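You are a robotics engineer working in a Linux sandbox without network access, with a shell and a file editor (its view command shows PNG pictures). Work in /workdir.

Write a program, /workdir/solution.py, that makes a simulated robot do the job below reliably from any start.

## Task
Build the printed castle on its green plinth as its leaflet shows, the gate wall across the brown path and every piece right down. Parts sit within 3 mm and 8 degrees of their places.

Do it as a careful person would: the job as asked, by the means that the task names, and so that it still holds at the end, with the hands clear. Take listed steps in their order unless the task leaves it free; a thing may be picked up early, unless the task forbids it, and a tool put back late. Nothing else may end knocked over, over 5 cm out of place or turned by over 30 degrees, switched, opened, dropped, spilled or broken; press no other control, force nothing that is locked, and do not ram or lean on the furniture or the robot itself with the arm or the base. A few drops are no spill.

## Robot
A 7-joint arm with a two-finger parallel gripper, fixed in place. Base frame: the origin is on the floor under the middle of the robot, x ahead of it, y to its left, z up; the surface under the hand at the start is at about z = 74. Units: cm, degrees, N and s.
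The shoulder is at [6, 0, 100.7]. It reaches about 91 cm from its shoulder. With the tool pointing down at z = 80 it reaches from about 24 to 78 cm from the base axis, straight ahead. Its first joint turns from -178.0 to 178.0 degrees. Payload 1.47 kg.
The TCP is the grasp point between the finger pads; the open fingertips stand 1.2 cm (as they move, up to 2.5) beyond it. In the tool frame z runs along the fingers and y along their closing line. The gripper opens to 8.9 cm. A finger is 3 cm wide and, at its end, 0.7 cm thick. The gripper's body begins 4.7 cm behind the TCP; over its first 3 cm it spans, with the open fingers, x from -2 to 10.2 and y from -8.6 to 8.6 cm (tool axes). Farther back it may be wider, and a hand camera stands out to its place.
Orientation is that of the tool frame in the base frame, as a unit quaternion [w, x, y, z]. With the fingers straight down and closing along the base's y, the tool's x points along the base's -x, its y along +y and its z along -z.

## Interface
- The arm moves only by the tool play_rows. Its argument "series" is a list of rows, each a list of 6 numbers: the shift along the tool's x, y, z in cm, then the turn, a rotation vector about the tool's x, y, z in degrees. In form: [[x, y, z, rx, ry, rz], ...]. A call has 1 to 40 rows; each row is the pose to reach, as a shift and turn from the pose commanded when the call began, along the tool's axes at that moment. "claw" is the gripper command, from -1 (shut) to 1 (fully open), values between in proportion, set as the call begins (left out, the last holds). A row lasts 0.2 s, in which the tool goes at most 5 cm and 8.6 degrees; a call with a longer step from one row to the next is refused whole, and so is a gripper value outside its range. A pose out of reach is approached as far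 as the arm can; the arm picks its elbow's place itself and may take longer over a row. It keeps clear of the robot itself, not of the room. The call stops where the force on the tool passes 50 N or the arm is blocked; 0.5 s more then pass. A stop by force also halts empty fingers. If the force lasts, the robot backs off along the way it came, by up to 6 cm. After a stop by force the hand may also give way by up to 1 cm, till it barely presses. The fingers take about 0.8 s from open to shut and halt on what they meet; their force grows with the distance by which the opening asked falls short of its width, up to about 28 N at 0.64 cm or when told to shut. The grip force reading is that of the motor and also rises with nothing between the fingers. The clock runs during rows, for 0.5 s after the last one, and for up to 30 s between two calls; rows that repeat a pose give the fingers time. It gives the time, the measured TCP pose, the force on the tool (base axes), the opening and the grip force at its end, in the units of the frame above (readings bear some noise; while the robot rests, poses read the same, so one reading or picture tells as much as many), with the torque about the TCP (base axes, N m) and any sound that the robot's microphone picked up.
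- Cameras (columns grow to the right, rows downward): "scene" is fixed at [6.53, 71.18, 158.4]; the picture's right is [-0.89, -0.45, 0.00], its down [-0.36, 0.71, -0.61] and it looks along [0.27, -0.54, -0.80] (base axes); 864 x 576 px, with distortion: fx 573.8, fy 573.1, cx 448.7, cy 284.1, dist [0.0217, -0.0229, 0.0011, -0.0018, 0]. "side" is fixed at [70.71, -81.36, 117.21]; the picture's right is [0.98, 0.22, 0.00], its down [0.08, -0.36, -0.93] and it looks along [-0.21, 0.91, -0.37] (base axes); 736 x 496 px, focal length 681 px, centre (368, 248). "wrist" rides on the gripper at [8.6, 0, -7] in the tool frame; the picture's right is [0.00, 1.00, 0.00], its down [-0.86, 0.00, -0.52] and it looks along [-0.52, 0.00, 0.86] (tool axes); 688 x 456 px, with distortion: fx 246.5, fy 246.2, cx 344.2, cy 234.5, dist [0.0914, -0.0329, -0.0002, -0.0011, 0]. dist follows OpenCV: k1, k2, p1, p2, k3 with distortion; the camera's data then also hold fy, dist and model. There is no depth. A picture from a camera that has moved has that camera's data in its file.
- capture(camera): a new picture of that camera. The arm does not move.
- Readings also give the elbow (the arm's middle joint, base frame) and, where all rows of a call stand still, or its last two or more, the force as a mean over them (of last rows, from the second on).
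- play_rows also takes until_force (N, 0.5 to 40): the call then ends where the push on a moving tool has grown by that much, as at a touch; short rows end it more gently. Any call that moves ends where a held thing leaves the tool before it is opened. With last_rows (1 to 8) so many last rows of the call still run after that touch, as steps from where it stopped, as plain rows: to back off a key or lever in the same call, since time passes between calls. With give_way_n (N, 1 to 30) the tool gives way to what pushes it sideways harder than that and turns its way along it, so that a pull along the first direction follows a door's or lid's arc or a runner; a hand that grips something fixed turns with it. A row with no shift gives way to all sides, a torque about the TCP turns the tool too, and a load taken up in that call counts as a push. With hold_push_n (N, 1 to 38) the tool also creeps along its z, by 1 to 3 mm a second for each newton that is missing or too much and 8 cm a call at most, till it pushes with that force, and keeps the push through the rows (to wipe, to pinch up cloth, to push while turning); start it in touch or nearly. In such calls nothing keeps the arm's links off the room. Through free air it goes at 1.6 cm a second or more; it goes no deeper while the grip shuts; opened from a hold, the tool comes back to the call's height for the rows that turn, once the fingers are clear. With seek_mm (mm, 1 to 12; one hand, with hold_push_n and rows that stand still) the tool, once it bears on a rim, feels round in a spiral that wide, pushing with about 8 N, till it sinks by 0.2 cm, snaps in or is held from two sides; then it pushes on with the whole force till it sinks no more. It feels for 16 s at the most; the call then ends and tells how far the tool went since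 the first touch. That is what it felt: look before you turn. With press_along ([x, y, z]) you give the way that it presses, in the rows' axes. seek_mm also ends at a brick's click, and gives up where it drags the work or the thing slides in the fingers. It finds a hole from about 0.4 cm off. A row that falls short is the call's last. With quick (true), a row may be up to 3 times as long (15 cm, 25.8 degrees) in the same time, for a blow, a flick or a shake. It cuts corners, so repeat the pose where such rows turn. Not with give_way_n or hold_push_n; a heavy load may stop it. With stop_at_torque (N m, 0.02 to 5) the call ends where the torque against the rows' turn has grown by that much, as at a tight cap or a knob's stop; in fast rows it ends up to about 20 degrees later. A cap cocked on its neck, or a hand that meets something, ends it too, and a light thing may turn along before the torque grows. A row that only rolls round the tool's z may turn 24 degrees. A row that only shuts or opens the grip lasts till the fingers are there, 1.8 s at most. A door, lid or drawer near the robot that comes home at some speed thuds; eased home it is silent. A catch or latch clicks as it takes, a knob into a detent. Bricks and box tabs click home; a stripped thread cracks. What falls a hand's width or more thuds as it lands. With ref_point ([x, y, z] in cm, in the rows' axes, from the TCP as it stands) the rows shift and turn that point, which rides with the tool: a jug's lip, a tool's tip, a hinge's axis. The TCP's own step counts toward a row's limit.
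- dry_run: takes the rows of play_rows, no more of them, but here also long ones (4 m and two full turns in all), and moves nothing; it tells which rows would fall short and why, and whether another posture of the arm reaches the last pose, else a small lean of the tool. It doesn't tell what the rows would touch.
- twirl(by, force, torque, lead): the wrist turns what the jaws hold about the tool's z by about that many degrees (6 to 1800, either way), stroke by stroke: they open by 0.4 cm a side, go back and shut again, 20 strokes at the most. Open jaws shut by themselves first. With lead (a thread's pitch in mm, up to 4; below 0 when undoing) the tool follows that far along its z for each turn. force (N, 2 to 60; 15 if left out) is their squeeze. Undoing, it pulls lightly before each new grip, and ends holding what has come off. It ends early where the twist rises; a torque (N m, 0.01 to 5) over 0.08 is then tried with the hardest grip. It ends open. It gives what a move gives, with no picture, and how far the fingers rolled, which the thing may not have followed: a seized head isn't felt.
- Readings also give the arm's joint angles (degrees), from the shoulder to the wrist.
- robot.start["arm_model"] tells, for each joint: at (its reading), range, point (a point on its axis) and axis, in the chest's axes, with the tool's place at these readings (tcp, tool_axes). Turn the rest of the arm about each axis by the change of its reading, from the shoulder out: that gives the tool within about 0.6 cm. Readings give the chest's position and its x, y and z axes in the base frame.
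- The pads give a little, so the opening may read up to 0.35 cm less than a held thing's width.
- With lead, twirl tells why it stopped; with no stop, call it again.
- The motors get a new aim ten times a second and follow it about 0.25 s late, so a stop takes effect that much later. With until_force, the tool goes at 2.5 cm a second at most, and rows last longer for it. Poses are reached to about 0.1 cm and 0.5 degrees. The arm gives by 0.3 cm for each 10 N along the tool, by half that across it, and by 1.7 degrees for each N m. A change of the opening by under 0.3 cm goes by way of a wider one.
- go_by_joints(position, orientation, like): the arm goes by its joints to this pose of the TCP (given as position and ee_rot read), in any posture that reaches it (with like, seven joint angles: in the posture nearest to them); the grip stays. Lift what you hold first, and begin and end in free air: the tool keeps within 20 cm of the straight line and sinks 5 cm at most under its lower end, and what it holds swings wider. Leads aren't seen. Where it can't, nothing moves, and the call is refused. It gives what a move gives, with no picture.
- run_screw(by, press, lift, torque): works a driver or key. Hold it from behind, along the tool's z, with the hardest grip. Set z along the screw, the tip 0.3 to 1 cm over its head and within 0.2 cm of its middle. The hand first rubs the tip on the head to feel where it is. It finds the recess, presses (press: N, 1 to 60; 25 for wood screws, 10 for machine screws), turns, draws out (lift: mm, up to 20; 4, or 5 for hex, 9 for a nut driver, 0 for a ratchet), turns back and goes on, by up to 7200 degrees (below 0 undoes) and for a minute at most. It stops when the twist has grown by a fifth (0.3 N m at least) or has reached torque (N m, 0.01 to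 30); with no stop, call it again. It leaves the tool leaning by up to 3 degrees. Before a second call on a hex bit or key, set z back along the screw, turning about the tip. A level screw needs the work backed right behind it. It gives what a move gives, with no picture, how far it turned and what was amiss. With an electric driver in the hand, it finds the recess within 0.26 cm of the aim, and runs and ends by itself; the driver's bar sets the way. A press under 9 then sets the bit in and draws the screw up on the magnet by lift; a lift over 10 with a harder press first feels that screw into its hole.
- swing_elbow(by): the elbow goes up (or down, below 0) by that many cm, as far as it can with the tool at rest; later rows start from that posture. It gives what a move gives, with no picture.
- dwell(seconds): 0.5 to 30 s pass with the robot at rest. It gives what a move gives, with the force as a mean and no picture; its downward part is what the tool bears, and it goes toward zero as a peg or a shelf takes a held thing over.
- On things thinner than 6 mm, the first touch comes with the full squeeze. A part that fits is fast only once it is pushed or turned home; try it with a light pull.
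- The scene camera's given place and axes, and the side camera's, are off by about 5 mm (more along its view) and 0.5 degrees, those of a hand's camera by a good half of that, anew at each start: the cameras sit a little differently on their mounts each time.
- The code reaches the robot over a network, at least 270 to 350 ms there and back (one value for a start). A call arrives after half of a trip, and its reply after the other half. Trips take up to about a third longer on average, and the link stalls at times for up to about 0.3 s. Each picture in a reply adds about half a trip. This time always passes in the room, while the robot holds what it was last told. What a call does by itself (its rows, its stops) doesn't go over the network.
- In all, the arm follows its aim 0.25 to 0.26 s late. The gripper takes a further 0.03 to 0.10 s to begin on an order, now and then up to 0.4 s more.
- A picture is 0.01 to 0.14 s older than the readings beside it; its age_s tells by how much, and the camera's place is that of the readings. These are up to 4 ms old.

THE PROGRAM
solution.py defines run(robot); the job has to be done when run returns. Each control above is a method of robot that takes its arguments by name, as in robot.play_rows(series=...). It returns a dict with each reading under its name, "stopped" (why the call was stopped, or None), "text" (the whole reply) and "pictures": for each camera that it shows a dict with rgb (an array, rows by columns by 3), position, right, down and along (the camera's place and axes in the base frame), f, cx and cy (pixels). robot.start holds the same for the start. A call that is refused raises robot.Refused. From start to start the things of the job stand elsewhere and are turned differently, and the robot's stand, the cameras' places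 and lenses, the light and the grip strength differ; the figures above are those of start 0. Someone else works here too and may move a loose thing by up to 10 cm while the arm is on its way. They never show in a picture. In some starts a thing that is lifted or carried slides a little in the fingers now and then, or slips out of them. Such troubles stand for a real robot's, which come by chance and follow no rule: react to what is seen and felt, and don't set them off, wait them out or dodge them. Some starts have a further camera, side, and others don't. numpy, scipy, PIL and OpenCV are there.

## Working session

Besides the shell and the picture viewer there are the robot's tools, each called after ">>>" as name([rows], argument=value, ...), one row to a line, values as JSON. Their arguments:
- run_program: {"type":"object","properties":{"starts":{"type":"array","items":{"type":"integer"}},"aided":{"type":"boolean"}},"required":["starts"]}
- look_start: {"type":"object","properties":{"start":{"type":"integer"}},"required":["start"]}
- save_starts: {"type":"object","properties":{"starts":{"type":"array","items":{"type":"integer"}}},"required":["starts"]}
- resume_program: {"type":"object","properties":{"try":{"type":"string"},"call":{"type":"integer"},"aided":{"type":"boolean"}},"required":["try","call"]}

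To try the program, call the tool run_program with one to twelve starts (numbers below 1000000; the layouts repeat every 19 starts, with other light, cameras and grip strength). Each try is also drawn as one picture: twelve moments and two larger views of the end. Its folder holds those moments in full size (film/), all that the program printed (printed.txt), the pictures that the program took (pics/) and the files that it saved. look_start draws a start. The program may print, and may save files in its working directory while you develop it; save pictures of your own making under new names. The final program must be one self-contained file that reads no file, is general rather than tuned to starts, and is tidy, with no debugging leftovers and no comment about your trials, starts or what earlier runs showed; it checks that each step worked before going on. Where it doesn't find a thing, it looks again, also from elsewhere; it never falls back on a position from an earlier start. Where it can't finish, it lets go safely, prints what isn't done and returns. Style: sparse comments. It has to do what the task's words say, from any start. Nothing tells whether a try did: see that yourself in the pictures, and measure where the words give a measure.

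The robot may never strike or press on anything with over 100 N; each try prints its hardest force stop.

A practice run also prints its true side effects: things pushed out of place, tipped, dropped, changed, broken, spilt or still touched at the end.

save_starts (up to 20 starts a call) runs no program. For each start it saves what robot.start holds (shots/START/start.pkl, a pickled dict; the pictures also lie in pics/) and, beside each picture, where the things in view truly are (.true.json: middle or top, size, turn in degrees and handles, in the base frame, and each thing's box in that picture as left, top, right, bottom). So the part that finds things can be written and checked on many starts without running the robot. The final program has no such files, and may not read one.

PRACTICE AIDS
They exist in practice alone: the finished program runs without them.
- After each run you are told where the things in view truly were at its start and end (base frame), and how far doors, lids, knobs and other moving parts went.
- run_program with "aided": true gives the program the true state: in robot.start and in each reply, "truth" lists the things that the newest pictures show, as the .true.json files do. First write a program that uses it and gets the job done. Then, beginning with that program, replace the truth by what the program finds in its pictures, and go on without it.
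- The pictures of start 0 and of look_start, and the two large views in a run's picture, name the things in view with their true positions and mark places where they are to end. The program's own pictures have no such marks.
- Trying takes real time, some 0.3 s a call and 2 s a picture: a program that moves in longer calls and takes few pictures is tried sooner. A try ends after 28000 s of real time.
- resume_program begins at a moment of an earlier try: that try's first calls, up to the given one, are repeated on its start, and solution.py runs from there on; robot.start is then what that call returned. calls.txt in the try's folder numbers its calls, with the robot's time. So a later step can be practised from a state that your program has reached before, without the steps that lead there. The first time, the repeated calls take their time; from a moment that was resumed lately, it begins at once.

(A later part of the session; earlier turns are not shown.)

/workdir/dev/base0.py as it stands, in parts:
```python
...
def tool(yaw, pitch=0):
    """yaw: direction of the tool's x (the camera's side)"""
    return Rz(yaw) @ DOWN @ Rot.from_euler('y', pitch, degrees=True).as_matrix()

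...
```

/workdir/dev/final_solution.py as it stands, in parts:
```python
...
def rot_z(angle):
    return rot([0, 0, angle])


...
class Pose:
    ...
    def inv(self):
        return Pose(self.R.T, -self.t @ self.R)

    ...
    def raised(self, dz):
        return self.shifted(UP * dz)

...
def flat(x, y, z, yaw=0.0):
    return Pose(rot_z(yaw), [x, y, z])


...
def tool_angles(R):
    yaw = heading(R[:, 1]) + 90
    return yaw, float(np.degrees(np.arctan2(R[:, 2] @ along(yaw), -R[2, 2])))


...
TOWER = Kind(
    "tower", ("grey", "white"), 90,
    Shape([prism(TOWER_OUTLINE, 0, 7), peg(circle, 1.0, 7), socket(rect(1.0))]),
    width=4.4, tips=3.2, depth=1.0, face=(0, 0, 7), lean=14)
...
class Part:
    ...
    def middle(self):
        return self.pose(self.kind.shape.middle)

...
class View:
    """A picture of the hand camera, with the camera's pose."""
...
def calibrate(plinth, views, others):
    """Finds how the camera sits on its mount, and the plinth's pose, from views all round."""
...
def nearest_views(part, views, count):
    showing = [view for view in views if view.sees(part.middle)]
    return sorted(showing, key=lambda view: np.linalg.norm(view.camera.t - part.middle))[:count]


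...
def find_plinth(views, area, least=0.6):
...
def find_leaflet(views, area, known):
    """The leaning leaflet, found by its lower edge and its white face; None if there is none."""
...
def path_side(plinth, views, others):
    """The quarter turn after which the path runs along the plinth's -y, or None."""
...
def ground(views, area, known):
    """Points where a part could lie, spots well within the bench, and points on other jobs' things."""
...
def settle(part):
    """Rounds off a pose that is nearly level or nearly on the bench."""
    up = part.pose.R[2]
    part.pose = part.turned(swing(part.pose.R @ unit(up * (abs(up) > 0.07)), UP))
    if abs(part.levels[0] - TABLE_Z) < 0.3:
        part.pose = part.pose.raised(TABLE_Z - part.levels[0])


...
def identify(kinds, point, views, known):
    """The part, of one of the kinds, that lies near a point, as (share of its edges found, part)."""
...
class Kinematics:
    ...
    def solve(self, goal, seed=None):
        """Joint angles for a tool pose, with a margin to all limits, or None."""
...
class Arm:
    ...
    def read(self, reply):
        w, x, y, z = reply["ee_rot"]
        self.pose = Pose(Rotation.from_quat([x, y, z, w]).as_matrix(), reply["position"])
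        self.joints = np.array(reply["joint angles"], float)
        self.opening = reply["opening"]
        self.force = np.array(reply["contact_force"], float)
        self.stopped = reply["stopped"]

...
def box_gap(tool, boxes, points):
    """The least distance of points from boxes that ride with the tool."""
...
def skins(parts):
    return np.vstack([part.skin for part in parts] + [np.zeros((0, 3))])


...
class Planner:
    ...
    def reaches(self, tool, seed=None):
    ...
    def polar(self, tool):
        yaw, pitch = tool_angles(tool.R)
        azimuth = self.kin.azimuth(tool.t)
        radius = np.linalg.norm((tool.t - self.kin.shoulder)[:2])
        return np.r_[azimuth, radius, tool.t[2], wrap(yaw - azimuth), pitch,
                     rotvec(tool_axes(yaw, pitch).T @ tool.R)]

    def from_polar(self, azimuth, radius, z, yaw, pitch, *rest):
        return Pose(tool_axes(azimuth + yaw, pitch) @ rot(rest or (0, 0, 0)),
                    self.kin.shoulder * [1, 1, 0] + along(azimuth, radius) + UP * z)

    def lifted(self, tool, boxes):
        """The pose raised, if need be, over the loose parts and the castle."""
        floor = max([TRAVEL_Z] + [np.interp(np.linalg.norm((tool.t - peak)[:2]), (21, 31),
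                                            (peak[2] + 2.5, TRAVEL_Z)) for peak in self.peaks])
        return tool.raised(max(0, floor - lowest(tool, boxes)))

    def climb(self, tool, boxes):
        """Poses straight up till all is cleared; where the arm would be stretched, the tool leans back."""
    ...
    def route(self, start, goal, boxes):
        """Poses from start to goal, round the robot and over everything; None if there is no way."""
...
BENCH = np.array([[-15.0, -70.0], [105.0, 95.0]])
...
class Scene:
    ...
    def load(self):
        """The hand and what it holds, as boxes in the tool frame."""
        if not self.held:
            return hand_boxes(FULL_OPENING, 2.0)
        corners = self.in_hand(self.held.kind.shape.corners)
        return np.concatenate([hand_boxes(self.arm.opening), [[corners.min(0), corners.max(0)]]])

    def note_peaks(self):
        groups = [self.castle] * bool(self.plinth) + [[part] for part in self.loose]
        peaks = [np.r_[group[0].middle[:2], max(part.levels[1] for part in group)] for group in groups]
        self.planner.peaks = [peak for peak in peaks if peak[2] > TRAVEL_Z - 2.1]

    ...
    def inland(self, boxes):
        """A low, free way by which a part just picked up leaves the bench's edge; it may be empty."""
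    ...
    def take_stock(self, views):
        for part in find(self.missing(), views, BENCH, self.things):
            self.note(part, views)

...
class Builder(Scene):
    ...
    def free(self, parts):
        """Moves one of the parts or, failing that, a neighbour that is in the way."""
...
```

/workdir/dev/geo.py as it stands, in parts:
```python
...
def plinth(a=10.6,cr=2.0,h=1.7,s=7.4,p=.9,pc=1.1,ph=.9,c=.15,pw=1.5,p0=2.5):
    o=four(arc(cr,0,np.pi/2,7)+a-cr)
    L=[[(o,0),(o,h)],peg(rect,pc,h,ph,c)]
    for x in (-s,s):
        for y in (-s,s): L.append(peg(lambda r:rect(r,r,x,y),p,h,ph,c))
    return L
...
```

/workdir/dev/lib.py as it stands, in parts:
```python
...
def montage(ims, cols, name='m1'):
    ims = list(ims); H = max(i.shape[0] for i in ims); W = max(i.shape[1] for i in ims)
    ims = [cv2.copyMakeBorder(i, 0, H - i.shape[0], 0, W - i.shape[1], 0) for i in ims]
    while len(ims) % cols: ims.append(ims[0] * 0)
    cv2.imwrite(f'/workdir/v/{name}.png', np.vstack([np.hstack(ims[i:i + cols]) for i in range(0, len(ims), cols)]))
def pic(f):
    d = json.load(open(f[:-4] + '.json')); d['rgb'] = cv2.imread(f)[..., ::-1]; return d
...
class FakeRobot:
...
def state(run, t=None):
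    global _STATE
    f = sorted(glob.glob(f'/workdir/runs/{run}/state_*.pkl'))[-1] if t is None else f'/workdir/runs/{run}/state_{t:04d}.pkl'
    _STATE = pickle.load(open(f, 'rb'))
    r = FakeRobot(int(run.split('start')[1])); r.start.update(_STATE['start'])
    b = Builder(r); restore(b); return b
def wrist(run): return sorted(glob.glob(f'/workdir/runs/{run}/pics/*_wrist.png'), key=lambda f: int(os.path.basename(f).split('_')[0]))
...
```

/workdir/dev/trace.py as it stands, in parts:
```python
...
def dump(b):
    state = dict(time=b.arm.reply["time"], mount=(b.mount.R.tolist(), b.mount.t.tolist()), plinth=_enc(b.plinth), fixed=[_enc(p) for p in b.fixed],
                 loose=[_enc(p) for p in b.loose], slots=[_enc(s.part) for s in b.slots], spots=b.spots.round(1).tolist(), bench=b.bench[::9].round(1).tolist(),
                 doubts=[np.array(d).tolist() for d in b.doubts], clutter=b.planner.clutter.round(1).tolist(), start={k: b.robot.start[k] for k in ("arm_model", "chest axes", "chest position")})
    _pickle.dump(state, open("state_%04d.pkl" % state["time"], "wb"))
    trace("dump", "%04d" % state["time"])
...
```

```bash
cd /workdir; cat > /tmp/p.py <<'E'
exec(open('/workdir/dev/lib.py').read())
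fs = wrist('041_start517')
ims=[]
for f in fs[28:52]:
    d = json.load(open(f[:-4]+'.json'))
    v = View(pic(f), 8.87, Pose())
    print(os.path.basename(f), v.tool.t, np.round(tool_angles(v.tool.R)), round(v.tool.R[2,1],2))
    im = cv2.resize(cv2.imread(f), None, fx=.45, fy=.45, interpolation=cv2.INTER_AREA)
    cv2.putText(im, os.path.basename(f)[:3], (4,16), 0, .55, (0,255,255), 2)
    ims.append(im)
montage(ims, 4)
E
python3 /tmp/p.py; head -5 runs/041_start517/calls.txt
```

```text
109_wrist.png [70.3  25.96 82.56] [45. -0.] 0.01
111_wrist.png [70.25 25.84 82.69] [45.  0.] -0.0
116_wrist.png [70.42 25.91 86.22] [45. -0.] 0.01
121_wrist.png [56.82 46.29 86.68] [-12.   0.] -0.0
123_wrist.png [56.86 46.19 79.44] [-12.  -0.] 0.0
125_wrist.png [56.86 46.19 79.45] [-12.  -0.] 0.0
130_wrist.png [58.46 42.16 90.47] [-68.  -0.] 0.0
133_wrist.png [54.26 43.89 90.68] [42. 30.] -0.0
136_wrist.png [57.22 46.72 91.12] [42. 15.] 0.0
139_wrist.png [52.82 48.19 90.28] [152.  -0.] -0.0
144_wrist.png [59.07 55.62 83.42] [78. 22.] 0.0
146_wrist.png [59.07 55.54 77.69] [78. 22.] -0.0
148_wrist.png [59.09 55.53 77.7 ] [78. 22.] -0.0
152_wrist.png [53.05 43.48 79.48] [21. 22.] 0.01
159_wrist.png [52.38 38.74 90.32] [-67.   0.] 0.0
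162_wrist.png [48.18 40.31 90.52] [44. 30.] 0.0
165_wrist.png [53.94 45.85 90.32] [43. -0.] 0.0
169_wrist.png [46.9  44.77 90.41] [153.  -0.] 0.01
173_wrist.png [50.54 42.73 83.53] [ 20. -18.] -0.0
175_wrist.png [50.73 42.71 77.16] [ 20. -18.] -0.0
178_wrist.png [50.73 42.72 77.18] [ 20. -18.] -0.0
181_wrist.png [50.67 42.53 78.92] [ 20. -18.] 0.01
188_wrist.png [52.52 38.69 90.22] [-66.  -0.] 0.0
191_wrist.png [48.37 40.37 90.49] [43. 30.] 0.01
1 1.1 s play_rows
2 4.7 s go_by_joints
3 6.2 s play_rows
4 10.9 s play_rows
5 12.4 s swing_elbow
```

View /workdir/v/m1.png

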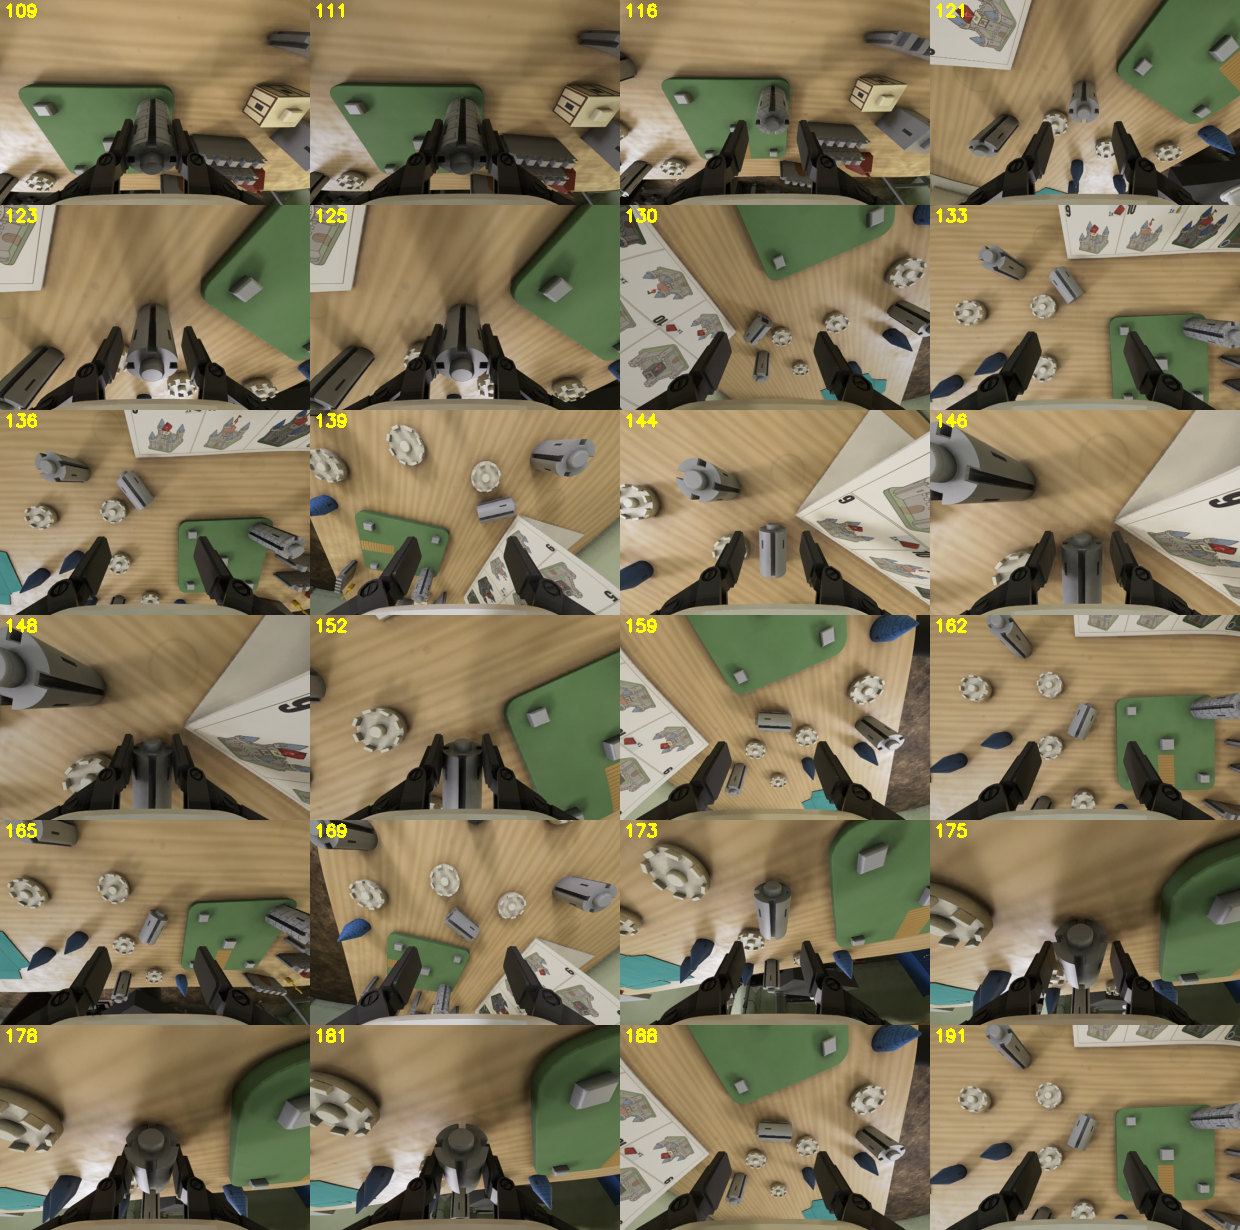

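```bash
cd /workdir; cat > /tmp/s517.py <<'E'
exec(open('/workdir/dev/lib.py').read())
fs = wrist('041_start517')
r = FakeRobot(517)
b = Builder(r)
views = [View(pic(f), 8.87, Pose()) for f in fs[1:18]]
b.plinth = find_plinth(views, BENCH)
b.mount,_ = calibrate(b.plinth, views, [])
b.fixed = [find_leaflet(views, BENCH, [b.plinth])]
b.planner.tall = skins(b.fixed)
b.take_stock(views)
turn = path_side(b.plinth, nearest_views(b.plinth, views, 8), b.things)
b.plinth.pose = b.plinth.pose * Pose(rot_z(turn))
b.bench, b.spots, b.planner.clutter = ground(views, BENCH, b.things)
def near(x,y): return min(b.loose, key=lambda p: np.hypot(p.middle[0]-x, p.middle[1]-y))
p = near(67.8,43.2); p.pose = flat(39.7,64.5,74,90)
p = near(46.5,37.6); b.loose.remove(p)
slot = min(b.slots[:4], key=lambda s: np.linalg.norm(b.plinth.pose(s.pose.t)[:2]-[70.4,25.8])); slot.part=p; p.pose=b.plinth.pose*slot.pose
p = near(57,46.1); b.loose.remove(p)
vs = [View(pic(f), 8.87, b.mount) for f in fs if os.path.basename(f)[:3] in ('159','162','165','169')]
edges, part = identify([TOWER], np.array([50.9,42.8,76.2]), vs, b.things); settle(part)
print(edges, part.middle, part.pose.R)
b.loose.append(part)
for p in b.things: print(p.kind.name, p.middle)
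b.arm.reply = dict(b.arm.reply, time=517)
os.makedirs('/workdir/runs/x_start517', exist_ok=True); os.chdir('/workdir/runs/x_start517'); dump(b)
E
time python3 /tmp/s517.py
```

```text
0.815108 [50.75 42.82 76.17] [[-0.   -0.34  0.94]
 [ 0.    0.94  0.34]
 [-1.    0.    0.  ]]
plinth [59.68 25.82 75.3 ]
tower [70.29 25.81 79.5 ]
turret [41.05 21.15 77.  ]
turret [34.73 53.2  77.  ]
turret [24.29 57.06 77.  ]
wall [59.07  4.3  76.6 ]
tower [53.11 64.22 77.9 ]
storey [82.61 14.12 76.3 ]
roof [72.16 -4.21 76.43]
wall [73.45 11.03 76.6 ]
wall [70.18  6.47 76.6 ]
battlement [40.97 44.07 75.15]
tower [29.48 35.79 77.9 ]
battlement [36.82 29.59 75.15]
turret [24.65 42.05 77.  ]
keep [83.86  3.62 77.7 ]
battlement [51.31 53.69 75.15]
battlement [39.7  64.5  75.15]
wall [88.83 17.65 76.6 ]
flag [64.8  -2.96 76.45]
tower [50.75 42.82 76.17]
leaflet [83.34 47.37 87.57]
real	0m23.068s
user	0m25.168s
sys	0m0.204s
```

```bash
cd /workdir; cat > /tmp/t517.py <<'E'
exec(open('/workdir/dev/lib.py').read())
b = state('x_start517')
fallen=[p for p in b.loose if not p.standing]
got=[]
b.carry_out = lambda *a: got.append(a) or True
t=time.time(); b.free(fallen); print('t', time.time()-t)
part, move, place = got[0]
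pl=b.planner
tool = part.pose*move.grasp.tool
goal = (place*move.released*move.grasp.held).raised(2)
print(move.left, tool.t, tool_angles(tool.R), goal.t, tool_angles(goal.R))
b.loose.remove(part); b.held=part; b.in_hand=move.grasp.held.inv(); b.arm.pose=tool; b.arm.opening=move.grasp.width
boxes=b.load(); b.note_peaks()
aside=b.inland(boxes); print('aside', [p.t for p in aside])
rise,(*fall,over)=pl.climb([tool,*aside][-1],boxes), pl.climb(goal,boxes)
print(pl.polar(rise[-1]), pl.reaches(rise[-1])); print(pl.polar(over), pl.reaches(over), box_gap(over,boxes,pl.tall))
print(pl.route(rise[-1],over,boxes) is not None)
self=pl; start=rise[-1]; goal=over
a, b_ = self.polar(start), self.polar(goal)
length = np.linalg.norm([np.radians(b_[0] - a[0]) * max(a[1], b_[1]), *(b_ - a)[1:3]])
turn = np.linalg.norm([b_[0] + b_[3] - a[0] - a[3], *(b_ - a)[4:]])
for pull, rise in ((0, 0), (0.3, 0), (0.6, 0), (1, 0), (1, 8), (1, 16)):
    count = int(max(length / 3.8, turn / 7.2, 9 * bool(pull))) + 1
    q=None
    for share in np.arange(1, count) / count:
        point, bow = a + (b_ - a) * share, min(1, 3 * share, 3 - 3 * share)
        point[[1, 4]] += pull * bow * ((46, 0) - point[[1, 4]])
        pose = self.lifted(self.from_polar(*point), boxes).raised(rise * bow)
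        q0=q; q = self.reaches(pose, q)
        if q is None or box_gap(pose, boxes, self.tall) < 0.3 + 1.7 * bow:
            print(pull, rise, round(share,2), self.polar(pose), q0, q, self.kin.solve(pose,q0), box_gap(pose, boxes, self.tall)); break
print(pl.kin.range)
E
time python3 /tmp/t517.py
```

```text
t 1.5034441947937012
0 [50.68 42.8  77.18] (19.878450617059357, -17.99999998051808) [51.   43.23 80.18] (60.0, 65.0)
aside []
[ 43.78  61.89  91.24 -23.9  -18.     0.     0.    -0.  ] [41.1  53.39  0.   44.55  6.5  98.85 21.27]
[43.87 62.41 91.3  16.13 65.   -0.    0.   -0.  ] [  41.42   16.65    0.    119.93  139.07   26.15 -150.2 ] 3.0
False
0 0 0.69 [43.84 62.25 91.69  3.82 39.46  0.    0.    0.  ] [ 43.92  15.84   0.   120.27   1.79  10.81  -2.3 ] None None 3.0
0.3 0 0.77 [43.85 58.91 91.66  6.9  36.32  0.    0.    0.  ] [ 43.92   9.29   0.   126.53   6.54  15.8   -9.59] None None 3.0
0.6 0 0.85 [43.85 57.81 91.67  9.98 37.77  0.    0.    0.  ] [ 43.79   6.     0.   129.71  10.14  17.91 -15.87] None None 3.0
1 0 0.92 [43.86 58.59 91.7  13.05 45.09  0.    0.    0.  ] [ 43.97   4.55   0.   131.97  16.37  16.27 -24.43] None None 3.0
1 8 0.92 [43.86 58.59 93.55 13.05 45.09  0.    0.    0.  ] [ 43.31   0.7    0.   129.79  12.91  22.25 -21.26] None None 3.0
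1 16 0.92 [43.86 58.59 95.39 13.05 45.09  0.    0.    0.  ] [ 42.87  -2.4    0.   126.8   10.76  28.28 -19.16] None None 3.0
[[-166.  166.]
 [-107.  109.]
 [-166.  166.]
 [  34.  176.]
 [-166.  166.]
 [   8.  169.]
 [-166.  166.]]
real	0m2.098s
user	0m2.177s
sys	0m0.077s
```

```bash
cd /workdir; cat dev/drop.py | head -40; for f in dev/e[1-5].py dev/x[0-3].py dev/xs.py dev/sum.sh dev/tr.sh; do echo "=== $f"; head -12 $f; done; nproc; ls -d runs/03[78]_*; ls runs/038_start441 | head -40
```

```text
_P = 0.4
_move = Arm.move
def _dropping(self, *goals, step=4.5, **options):
    if not hasattr(self, "rng"):
        self.rng = np.random.default_rng(int(abs(sum(self.robot.start["joint angles"])) * 1000) + _SEED); self.calm = 0
    if self.holding and step == CARRY_STEP and len(goals) > 3:
        self.calm -= 1
        if self.calm < 0 and self.rng.random() < _P:
            self.calm = 2
            poses = [self.pose]
            for goal in goals:
                poses += self.line(poses[-1], goal, step)
            k = self.rng.integers(min(8, len(poses) - 1), len(poses))
            self.play(poses[1:k + 1])
            if self.rng.random() < 0.6:
                turn = rot(along(self.rng.uniform(0, 360), self.rng.uniform(5, 25)))
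                _move(self, Pose(turn @ self.pose.R, self.pose.t + UP))
            self.holding = 0.0
            self.play([self.pose] * 5, min(self.opening + 3, 8.87))
            trace("NOTE dev drop", k, len(poses))
            raise Slip("dev")
    return _move(self, *goals, step=step, **options)
Arm.move = _dropping
_SEED = 0
=== dev/e1.py
def run(robot):
    a = Arm(robot)
    def look(target, yaw, dist, pitch=0):
        R = tool(yaw, pitch)
        ax = R @ np.array([-0.517, 0, 0.856])
        c = np.array(target) - ax * dist
        p = c - R @ np.array([8.6, 0, -7])
        if a.k.ik(np.r_[p[:2],max(96,p[2])],R) is None or a.k.ik(p,R) is None:
            print('no ik', target, yaw); return
        try:
            if a.p[2]<96: a.go([a.p[0], a.p[1], 96])
            a.jump([p[0], p[1], max(p[2], 96)], R)
=== dev/e2.py
def run(robot):
    a = Arm(robot)
    def look(target, yaw, dist, pitch=0, tag=''):
        R = tool(yaw, pitch)
        ax = R @ np.array([-0.517, 0, 0.856])
        c = np.array(target) - ax * dist
        p = c - R @ np.array([8.6, 0, -7])
        if a.k.ik(np.r_[p[:2],max(92,p[2])],R) is None or a.k.ik(p,R) is None:
            print('no ik', target, yaw); return
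        try:
            if a.p[2]<92: a.go([a.p[0], a.p[1], 92])
            a.jump([p[0], p[1], max(p[2], 92)], R)
=== dev/e3.py
FULL_OPENING = 8.87
def run(robot):
    arm = Arm(robot)
    k = arm.kin
    log = []
    def cap(tag):
        o = robot.capture(camera='wrist')
        log.append(dict(tag=tag, pic=o['pictures']['wrist'], state={a: b for a, b in arm.reply.items() if a != 'pictures'}))
    def sweep(az):
        return Pose(tool_axes(az, 22), k.shoulder * [1, 1, 0] + along(az, 47) + UP * 105)
    arm.move(arm.pose.at_height(108))
    az0 = k.azimuth(arm.pose.t)
=== dev/e4.py
def run(robot):
    arm = Arm(robot)
    k = arm.kin
    def ring(az, r, pitch):
        return Pose(tool_axes(az, pitch), k.shoulder * [1, 1, 0] + along(az, r) + UP * 106)
    def goto(az, r, pitch):
        a0 = k.azimuth(arm.pose.t); r0 = np.linalg.norm((arm.pose.t - k.shoulder)[:2]); p0 = tool_angles(arm.pose.R)[1]
        n = int(abs(az - a0) / 10) + 1
        why = arm.move(*[ring(a0 + (az - a0) * s, r0 + (r - r0) * s, p0 + (pitch - p0) * s) for s in np.arange(1, n + 1) / n])
        if why: print(why, az, r)
        if abs(arm.joints[2]) > 15:
            arm.read(robot.swing_elbow(by=15)); trace('swing', arm.reply)
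=== dev/e5.py

def run(robot):
    b = Builder(robot); arm = b.arm; at = b.planner.from_polar
    arm.move(arm.pose.at_height(108))
    arm.jump(at(0, 42, 108, 0, 0))
    arm.move(at(0, 36, 96, 0, 0))
    def dry(poses):
        back = arm.pose.inv()
        rows = [[float(v) for v in (*(back * p).t, *rotvec((back * p).R))] for p in poses]
        return robot.dry_run(series=rows)["text"]
    for z in (80, 88, 96):
        for yaw, pitch in ((0, 0), (90, 0), (150, 0), (0, 10)):
=== dev/x0.py

_STATE = {'time': 437.0, 'mount': ([[0.9999993344435095, 0.0006517734823250072, -0.000951999929455244], [-0.0006516594924789031, 0.999999780464825, 0.00012004252476342437], [0.0009520779609921629, -0.00011942206507749073, 0.9999995396428574]], [0.0670177073283017, 0.0622252208294075, -0.5814126744053649]), 'plinth': ('plinth', [[-0.7115834881048549, -0.7026015509921166, -9.651402074973532e-09], [0.7026015509921162, -0.7115834881048548, 1.9922277401219278e-08], [-2.086520135500396e-08, 7.395273577027206e-09, 0.9999999999999997]], [42.89522311207738, 28.454077372026607, 74.00001153077547], 0.0), 'fixed': [('leaflet', [[0.6511747688399588, 0.7589278097594172, -2.192335963222733e-10], [-0.7589278097594172, 0.6511747688399587, 1.1011798746850299e-10], [2.2633098945169506e-10, 9.467641804761915e-11, 1.0]], [66.84723501088158, 44.18102051797882, 73.99999999166995], 0.0)], 'loose': [('turret', [[0.8279996127460646, -0.5607286699397196, -1.4315651527681106e-11], [0.5607286699397196, 0.8279996127460645, 2.263092212294735e-11], [-8.364529403820816e-13, -2.6765590994323893e-11, 1.0]], [26.785906949606844, 46.41984745277718, 74.00000002151361], 0.0), ('turret', [[0.8751649828949526, 0.48382460945520067, -4.523939363406476e-11], [-0.48382460945520067, 0.8751649828949526, -2.460964389266814e-11],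 [2.7685181810732572e-11, 4.342543053336926e-11, 1.0]], [63.16648054628532, 38.29318639692273, 73.99999999195337], 0.0), ('turret', [[-0.014128453595249259, -0.9999001884183276, 1.9869180762583552e-11], [0.9999001884183276, -0.01412845359524926, -3.0907439411149446e-11], [3.118507528911615e-11, 1.9430523264756696e-11, 1.0]], [20.889881031685107, 56.17546830267285, 74.00000000308499], 0.0), ('turret', [[0.030687851003745832, -0.9995290169878872, 1.3041475962330527e-12], [0.999529016987887, 0.03068785100374584, -2.230517045336481e-11], [2.2254643609878898e-11, 1.9880311123559524e-12, 1.0]], [25.759093706546743, 68.2524164289385, 73.9999999712059], 0.0), ('roof', [[0.14789455857819758, -0.9890031342432442, 1.7511983456318244e-11], [0.9890031342432439, 0.14789455857819758, 1.2184018728229926e-11], [-1.463995977299867e-11, 1.551745645359452e-11, 1.0]], [67.58652060304176, 28.297301160943125, 74.00000045321718], 0.0), ('wall', [[-0.5527348533099585, -0.8333571754874489, -1.2408618914372478e-10], [0.8333571754874489, -0.5527348533099585, -3.991827408299477e-11], [-3.532058141401012e-11, -1.2547233747146667e-10, 1.0]], [48.735851079558195, 6.8866099027097505, 74.00000027839461], 0.4249536693096161), ('storey', [[0.3307955110904979, -0.9437024583216771, -2.5447410326051234e-11], [0.9437024583216769, 0.3307955110904979, 3.344241848897647e-12], [5.261919850708789e-12, -2.5121043874231302e-11, 1.0]], [73.73767892970554, 0.5101626246695381, 74.00000016806018], 0.0), ('battlement', [[0.8128865422686913, -0.5824220715241235, -1.348803484921988e-13], [0.5824220715241236, 0.8128865422686913, -9.141254359567008e-12], [5.433710720533762e-12, 7.3522453563703e-12, 1.0]], [14.792431068644143, 46.39195291923509, 74.00000006469118], 0.0), ('battlement', [[0.7373870593972396, -0.6754704468986722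, -4.609952744069022e-11], [0.6754704468986721, 0.7373870593972396, -4.758135008133747e-11], [6.61329907825761e-11, 3.947003416447426e-12, 1.0]], [37.64616100776439, 62.21773082175453, 73.99999987750067], 0.0), ('battlement', [[0.8763473650233402, -0.48167966099540493, -1.0963360862665229e-11], [0.48167966099540493, 0.8763473650233403, -4.8546886053980994e-11], [3.2991760020660815e-11, 3.7263107729795714e-11, 1.0]], [32.08145190833991, 54.781386889737234, 73.9999999786824], 0.0), ('keep', [[0.9679077558999134, -0.251305742212138, -4.497903936210233e-10], [0.25130574221213803, 0.9679077558999135, -1.3170419893034087e-10], [4.684536319797077e-10, 1.4442606920441051e-11, 1.0]], [67.17341506766256, 12.139685606699361, 74.00000005853212], 0.0), ('battlement', [[0.9637541766214084, -0.2667918421631196, 3.855651350528197e-12], [0.2667918421631196, 0.9637541766214086, -7.722294009242485e-11], [1.6886550351842732e-11, 7.545258737160539e-11, 1.0]], [13.789856627251858, 64.2391633838386, 74.00000010272683], 0.0), ('flag', [[-1.0, -1.224646799147353e-16, 0.0], [1.224646799147353e-16, -1.0, 0.0], [0.0, 0.0, 1.0]], [6.699999999999978, 55.30000000000051, 74.0], 0.0)], 'slots': [('tower', [[0.7026015706115325, -0.711583468733084, -4.503132003513552e-09], [0.7115834687330838, 0.7026015706115325, 1.5914066192496086e-08], [-8.160278804564587e-09, -1.4385602192886779e-08, 0.9999999999999998]], [32.28886654113838, 28.386720243791594, 75.6000135089464], 0.0), ('tower', [[0.7026015706654691, -0.7115834686798279, -7.817929566963472e-09], [0.7115834686798279, 0.7026015706654689, 1.5256030063314493e-08], [-5.363049197636519e-09, -1.6282020123758832e-08, 0.9999999999999998]], [42.962617466441245, 17.847696457369338, 75.60001284750749], 0.0), ('tower', [[0.7026015678855093, -0.711583471424698, -1.4661572330795412e-08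], [0.7115834714246982, 0.7026015678855092, 1.2993557626294985e-08], [1.055242865407811e-09, -1.9562226496337272e-08, 0.9999999999999997]], [53.50163899169727, 28.521447999388588, 75.60001407487682], 0.0), ('tower', [[0.7026015645486184, -0.7115834747194694, -1.1839734142129665e-08], [0.7115834747194694, 0.7026015645486184, 9.238720374941263e-09], [1.7444949857377343e-09, -1.491609855047229e-08, 0.9999999999999998]], [42.82787844638572, 39.06047074603116, 75.60001388797475], 0.0), ('wall', [[0.7115834833466541, 0.7026015558111454, -8.179203199262246e-09], [-0.7026015558111453, 0.7115834833466541, 1.626874423778829e-08], [1.7250630916094784e-08, -5.829848801304045e-09, 0.9999999999999999]], [37.62572792744862, 23.117205494429136, 75.60001116959205], -0.2463642656803131), ('wall', [[-0.7026015511207293, 0.7115834879778655, -1.0723525476109449e-08], [-0.7115834879778654, -0.7026015511207291, 2.12076164555839e-08], [7.556624056164017e-09, 2.2531187878976216e-08, 0.9999999999999996]], [48.23210500108449, 23.184563174668234, 75.60001172015183], -0.18636777997016907), ('wall', [[0.7026015509921166, -0.7115834881048548, -9.65140207497353e-09], [0.7115834881048547, 0.7026015509921164, 1.9922277401219278e-08], [-7.395273577027202e-09, -2.086520135500396e-08, 0.9999999999999998]], [37.558346935848725, 33.72358903634312, 75.60001137428645], -0.3261444568634033), None, None, None, None, None, None, None, None, None, None, None, None, None], 'spots': [[6.7, 50.4, 74.0], [6.7, 55.3, 74.0], [6.7, 60.2, 74.0]], 'bench': [[-12.2, 61.6, 74.0], [-12.2, 67.9, 74.0], [-11.5, 65.8, 74.0]], 'doubts': [], 'clutter': [[-15.0, 78.4, 75.8], [-15.0, 79.1, 75.8], [-15.0, 79.8, 75.8]], 'start': {'arm_model': {'at': [83.55, -5.68, 0.95, 107.95, 0.1, 77.73, -95.53], 'range': [[-175.0, 175.0], [-116.0, 118.0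], [-175.0, 175.0], [-3.0, 181.0], [-175.0, 175.0], [-95.0, 178.0], [-175.0, 175.0]], 'point': [[6.0, 0.0, 0.0], [6.0, 0.0, 0.0], [5.67, -2.88, 29.16], [6.17, 2.32, 29.68], [9.54, 37.27, 29.97], [9.54, 37.27, 29.97], [10.27, 44.84, 20.27]], 'axis': [[0.0, 0.0, 1.0], [-0.9937, 0.1124, 0.0], [-0.0111, -0.0983, 0.9951], [-0.9954, 0.0959, -0.0016], [0.0941, 0.9726, -0.2125], [-0.9954, 0.0963, 0.0001], [-0.0001, 0.0, -1.0]], 'slides': [False, False, False, False, False, False, False], 'tcp': [10.27, 44.84, 5.29], 'tool_axes': [[-1.0, 0.0, 0.0001], [0.0, 1.0, 0.0], [-0.0001, 0.0, -1.0]]}, 'chest axes': [[1.0, 0.0, 0.0], [0.0, 1.0, 0.0], [0.0, 0.0, 1.0]], 'chest position': [-0.01, 0.01, 100.68]}}
=== dev/x1.py


def setup(robot):
    class R:
        start = {**_STATE["start"], **robot.start}
        Refused = robot.Refused
        play_rows = staticmethod(robot.play_rows)
        capture = staticmethod(robot.capture)
    b = Builder(R); restore(b)
    slot = b.slots[7]
    b.shift_castle(flat(42.86, 28.51, 74, 135.4) * b.plinth.pose.inv())
    b.held = max((p for p in b.loose if p.kind is WALL), key=lambda p: p.door); b.loose = []
=== dev/x2.py

def run(robot):
    b, slot = setup(robot); arm = b.arm; wall = b.held
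    out = open("log.txt", "w")
    P = b.plinth.pose.R
    rng = np.random.default_rng(SEED)
    g = lambda x, y, z: b.plinth.pose * slot.pose * flat(x, y, z) * b.in_hand.inv()
    def tell(why):
        e = (b.plinth.pose * slot.pose).inv() * arm.pose * b.in_hand
        return "%s F%s%s" % (e.t.round(2), (arm.force @ P).round(0), "S" if why else "")
    def ok():
        v = b.look()
=== dev/x3.py

def run(robot):
    class R:
        start = {**robot.start, "arm_model": None}
    arm = Arm.__new__(Arm); arm.robot = robot; arm.holding = 0; arm.read(robot.start)
    out = open("log.txt", "w")
    P = rot_z(135.3)
    home = arm.pose.raised(0.15)
    arm.glide(home)
    for axis in (0, 1):
        for d in (0, 0.1, 0.2, 0.3, 0.1, 0, -0.1, -0.2, -0.3, -0.4, -0.5, -0.3, -0.1):
            arm.move(home.shifted(P[:, axis] * d + P[:, 1 - axis] * -0.07), settle=4, give_way_n=20)
=== dev/xs.py


def setup(robot):
    class R:
        start = {**_STATE["start"], **robot.start}
        Refused = robot.Refused
        play_rows = staticmethod(robot.play_rows)
        capture = staticmethod(robot.capture)
    b = Builder(R); restore(b)
    slot = b.slots[7]
    b.shift_castle(flat(42.86, 28.51, 74, 135.4) * b.plinth.pose.inv())
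    b.held = max((p for p in b.loose if p.kind is WALL), key=lambda p: p.door); b.loose = []
=== dev/sum.sh
#!/bin/bash
# usage: sum.sh run [starts...] -> notable events per start
r=$1; shift
for d in $(if [ $# -gt 0 ]; then for s in "$@"; do echo /workdir/runs/${r}_start$s; done; else ls -d /workdir/runs/${r}_start*; fi); do echo "== $(basename $d)"; awk '/ dump /{t=$3} / dump /{if(n++)on=1} on&&/TROUBLE|SLID|NOTE| found /&&!/dev drop/{$1=t; print}' $d/trace.txt | sed 's/\(\.[0-9]\)[0-9]/\1/g; s/TROUBLE /!/; s/NOTE //' | cut -c1-${W:-140} | awk '{k=$0; sub(/^ *[0-9]+ /,"",k); if(k!=p) print; p=k}'; done
=== dev/tr.sh
#!/bin/bash
# usage: tr.sh run_start [from-pattern]
grep -v "candidate\| found " /workdir/runs/$1/trace.txt | sed 's/the commanded pose is now the measured one//; s/stop=None//' | awk -v p="${2:-mount}" '$0~p{f=1} f' | cut -c1-${W:-220}
2
runs/037_start1034
runs/037_start1040
runs/037_start1042
runs/037_start1052
runs/037_start1055
runs/037_start1060
runs/037_start1068
runs/037_start1077
runs/037_start416
runs/037_start440
runs/037_start441
runs/037_start442
runs/038_start412
runs/038_start441
runs/038_start443
runs/038_start444
runs/038_start445
runs/038_start446
runs/038_start447
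runs/038_start448
runs/038_start449
runs/038_start450
runs/038_start451
runs/038_start452
calls.txt
film
film.png
pics
printed.txt
solution.py
state_0000.pkl
state_0117.pkl
state_0152.pkl
state_0170.pkl
state_0191.pkl
state_0231.pkl
state_0253.pkl
state_0283.pkl
state_0304.pkl
state_0337.pkl
state_0364.pkl
state_0394.pkl
state_0427.pkl
state_0459.pkl
state_0474.pkl
state_0494.pkl
state_0534.pkl
state_0568.pkl
state_0597.pkl
state_0628.pkl
state_0660.pkl
state_0695.pkl
state_0727.pkl
state_0745.pkl
state_0767.pkl
state_0802.pkl
state_0825.pkl
state_0860.pkl
state_0897.pkl
state_0933.pkl
state_0943.pkl
state_0967.pkl
state_1000.pkl
state_1034.pkl
```

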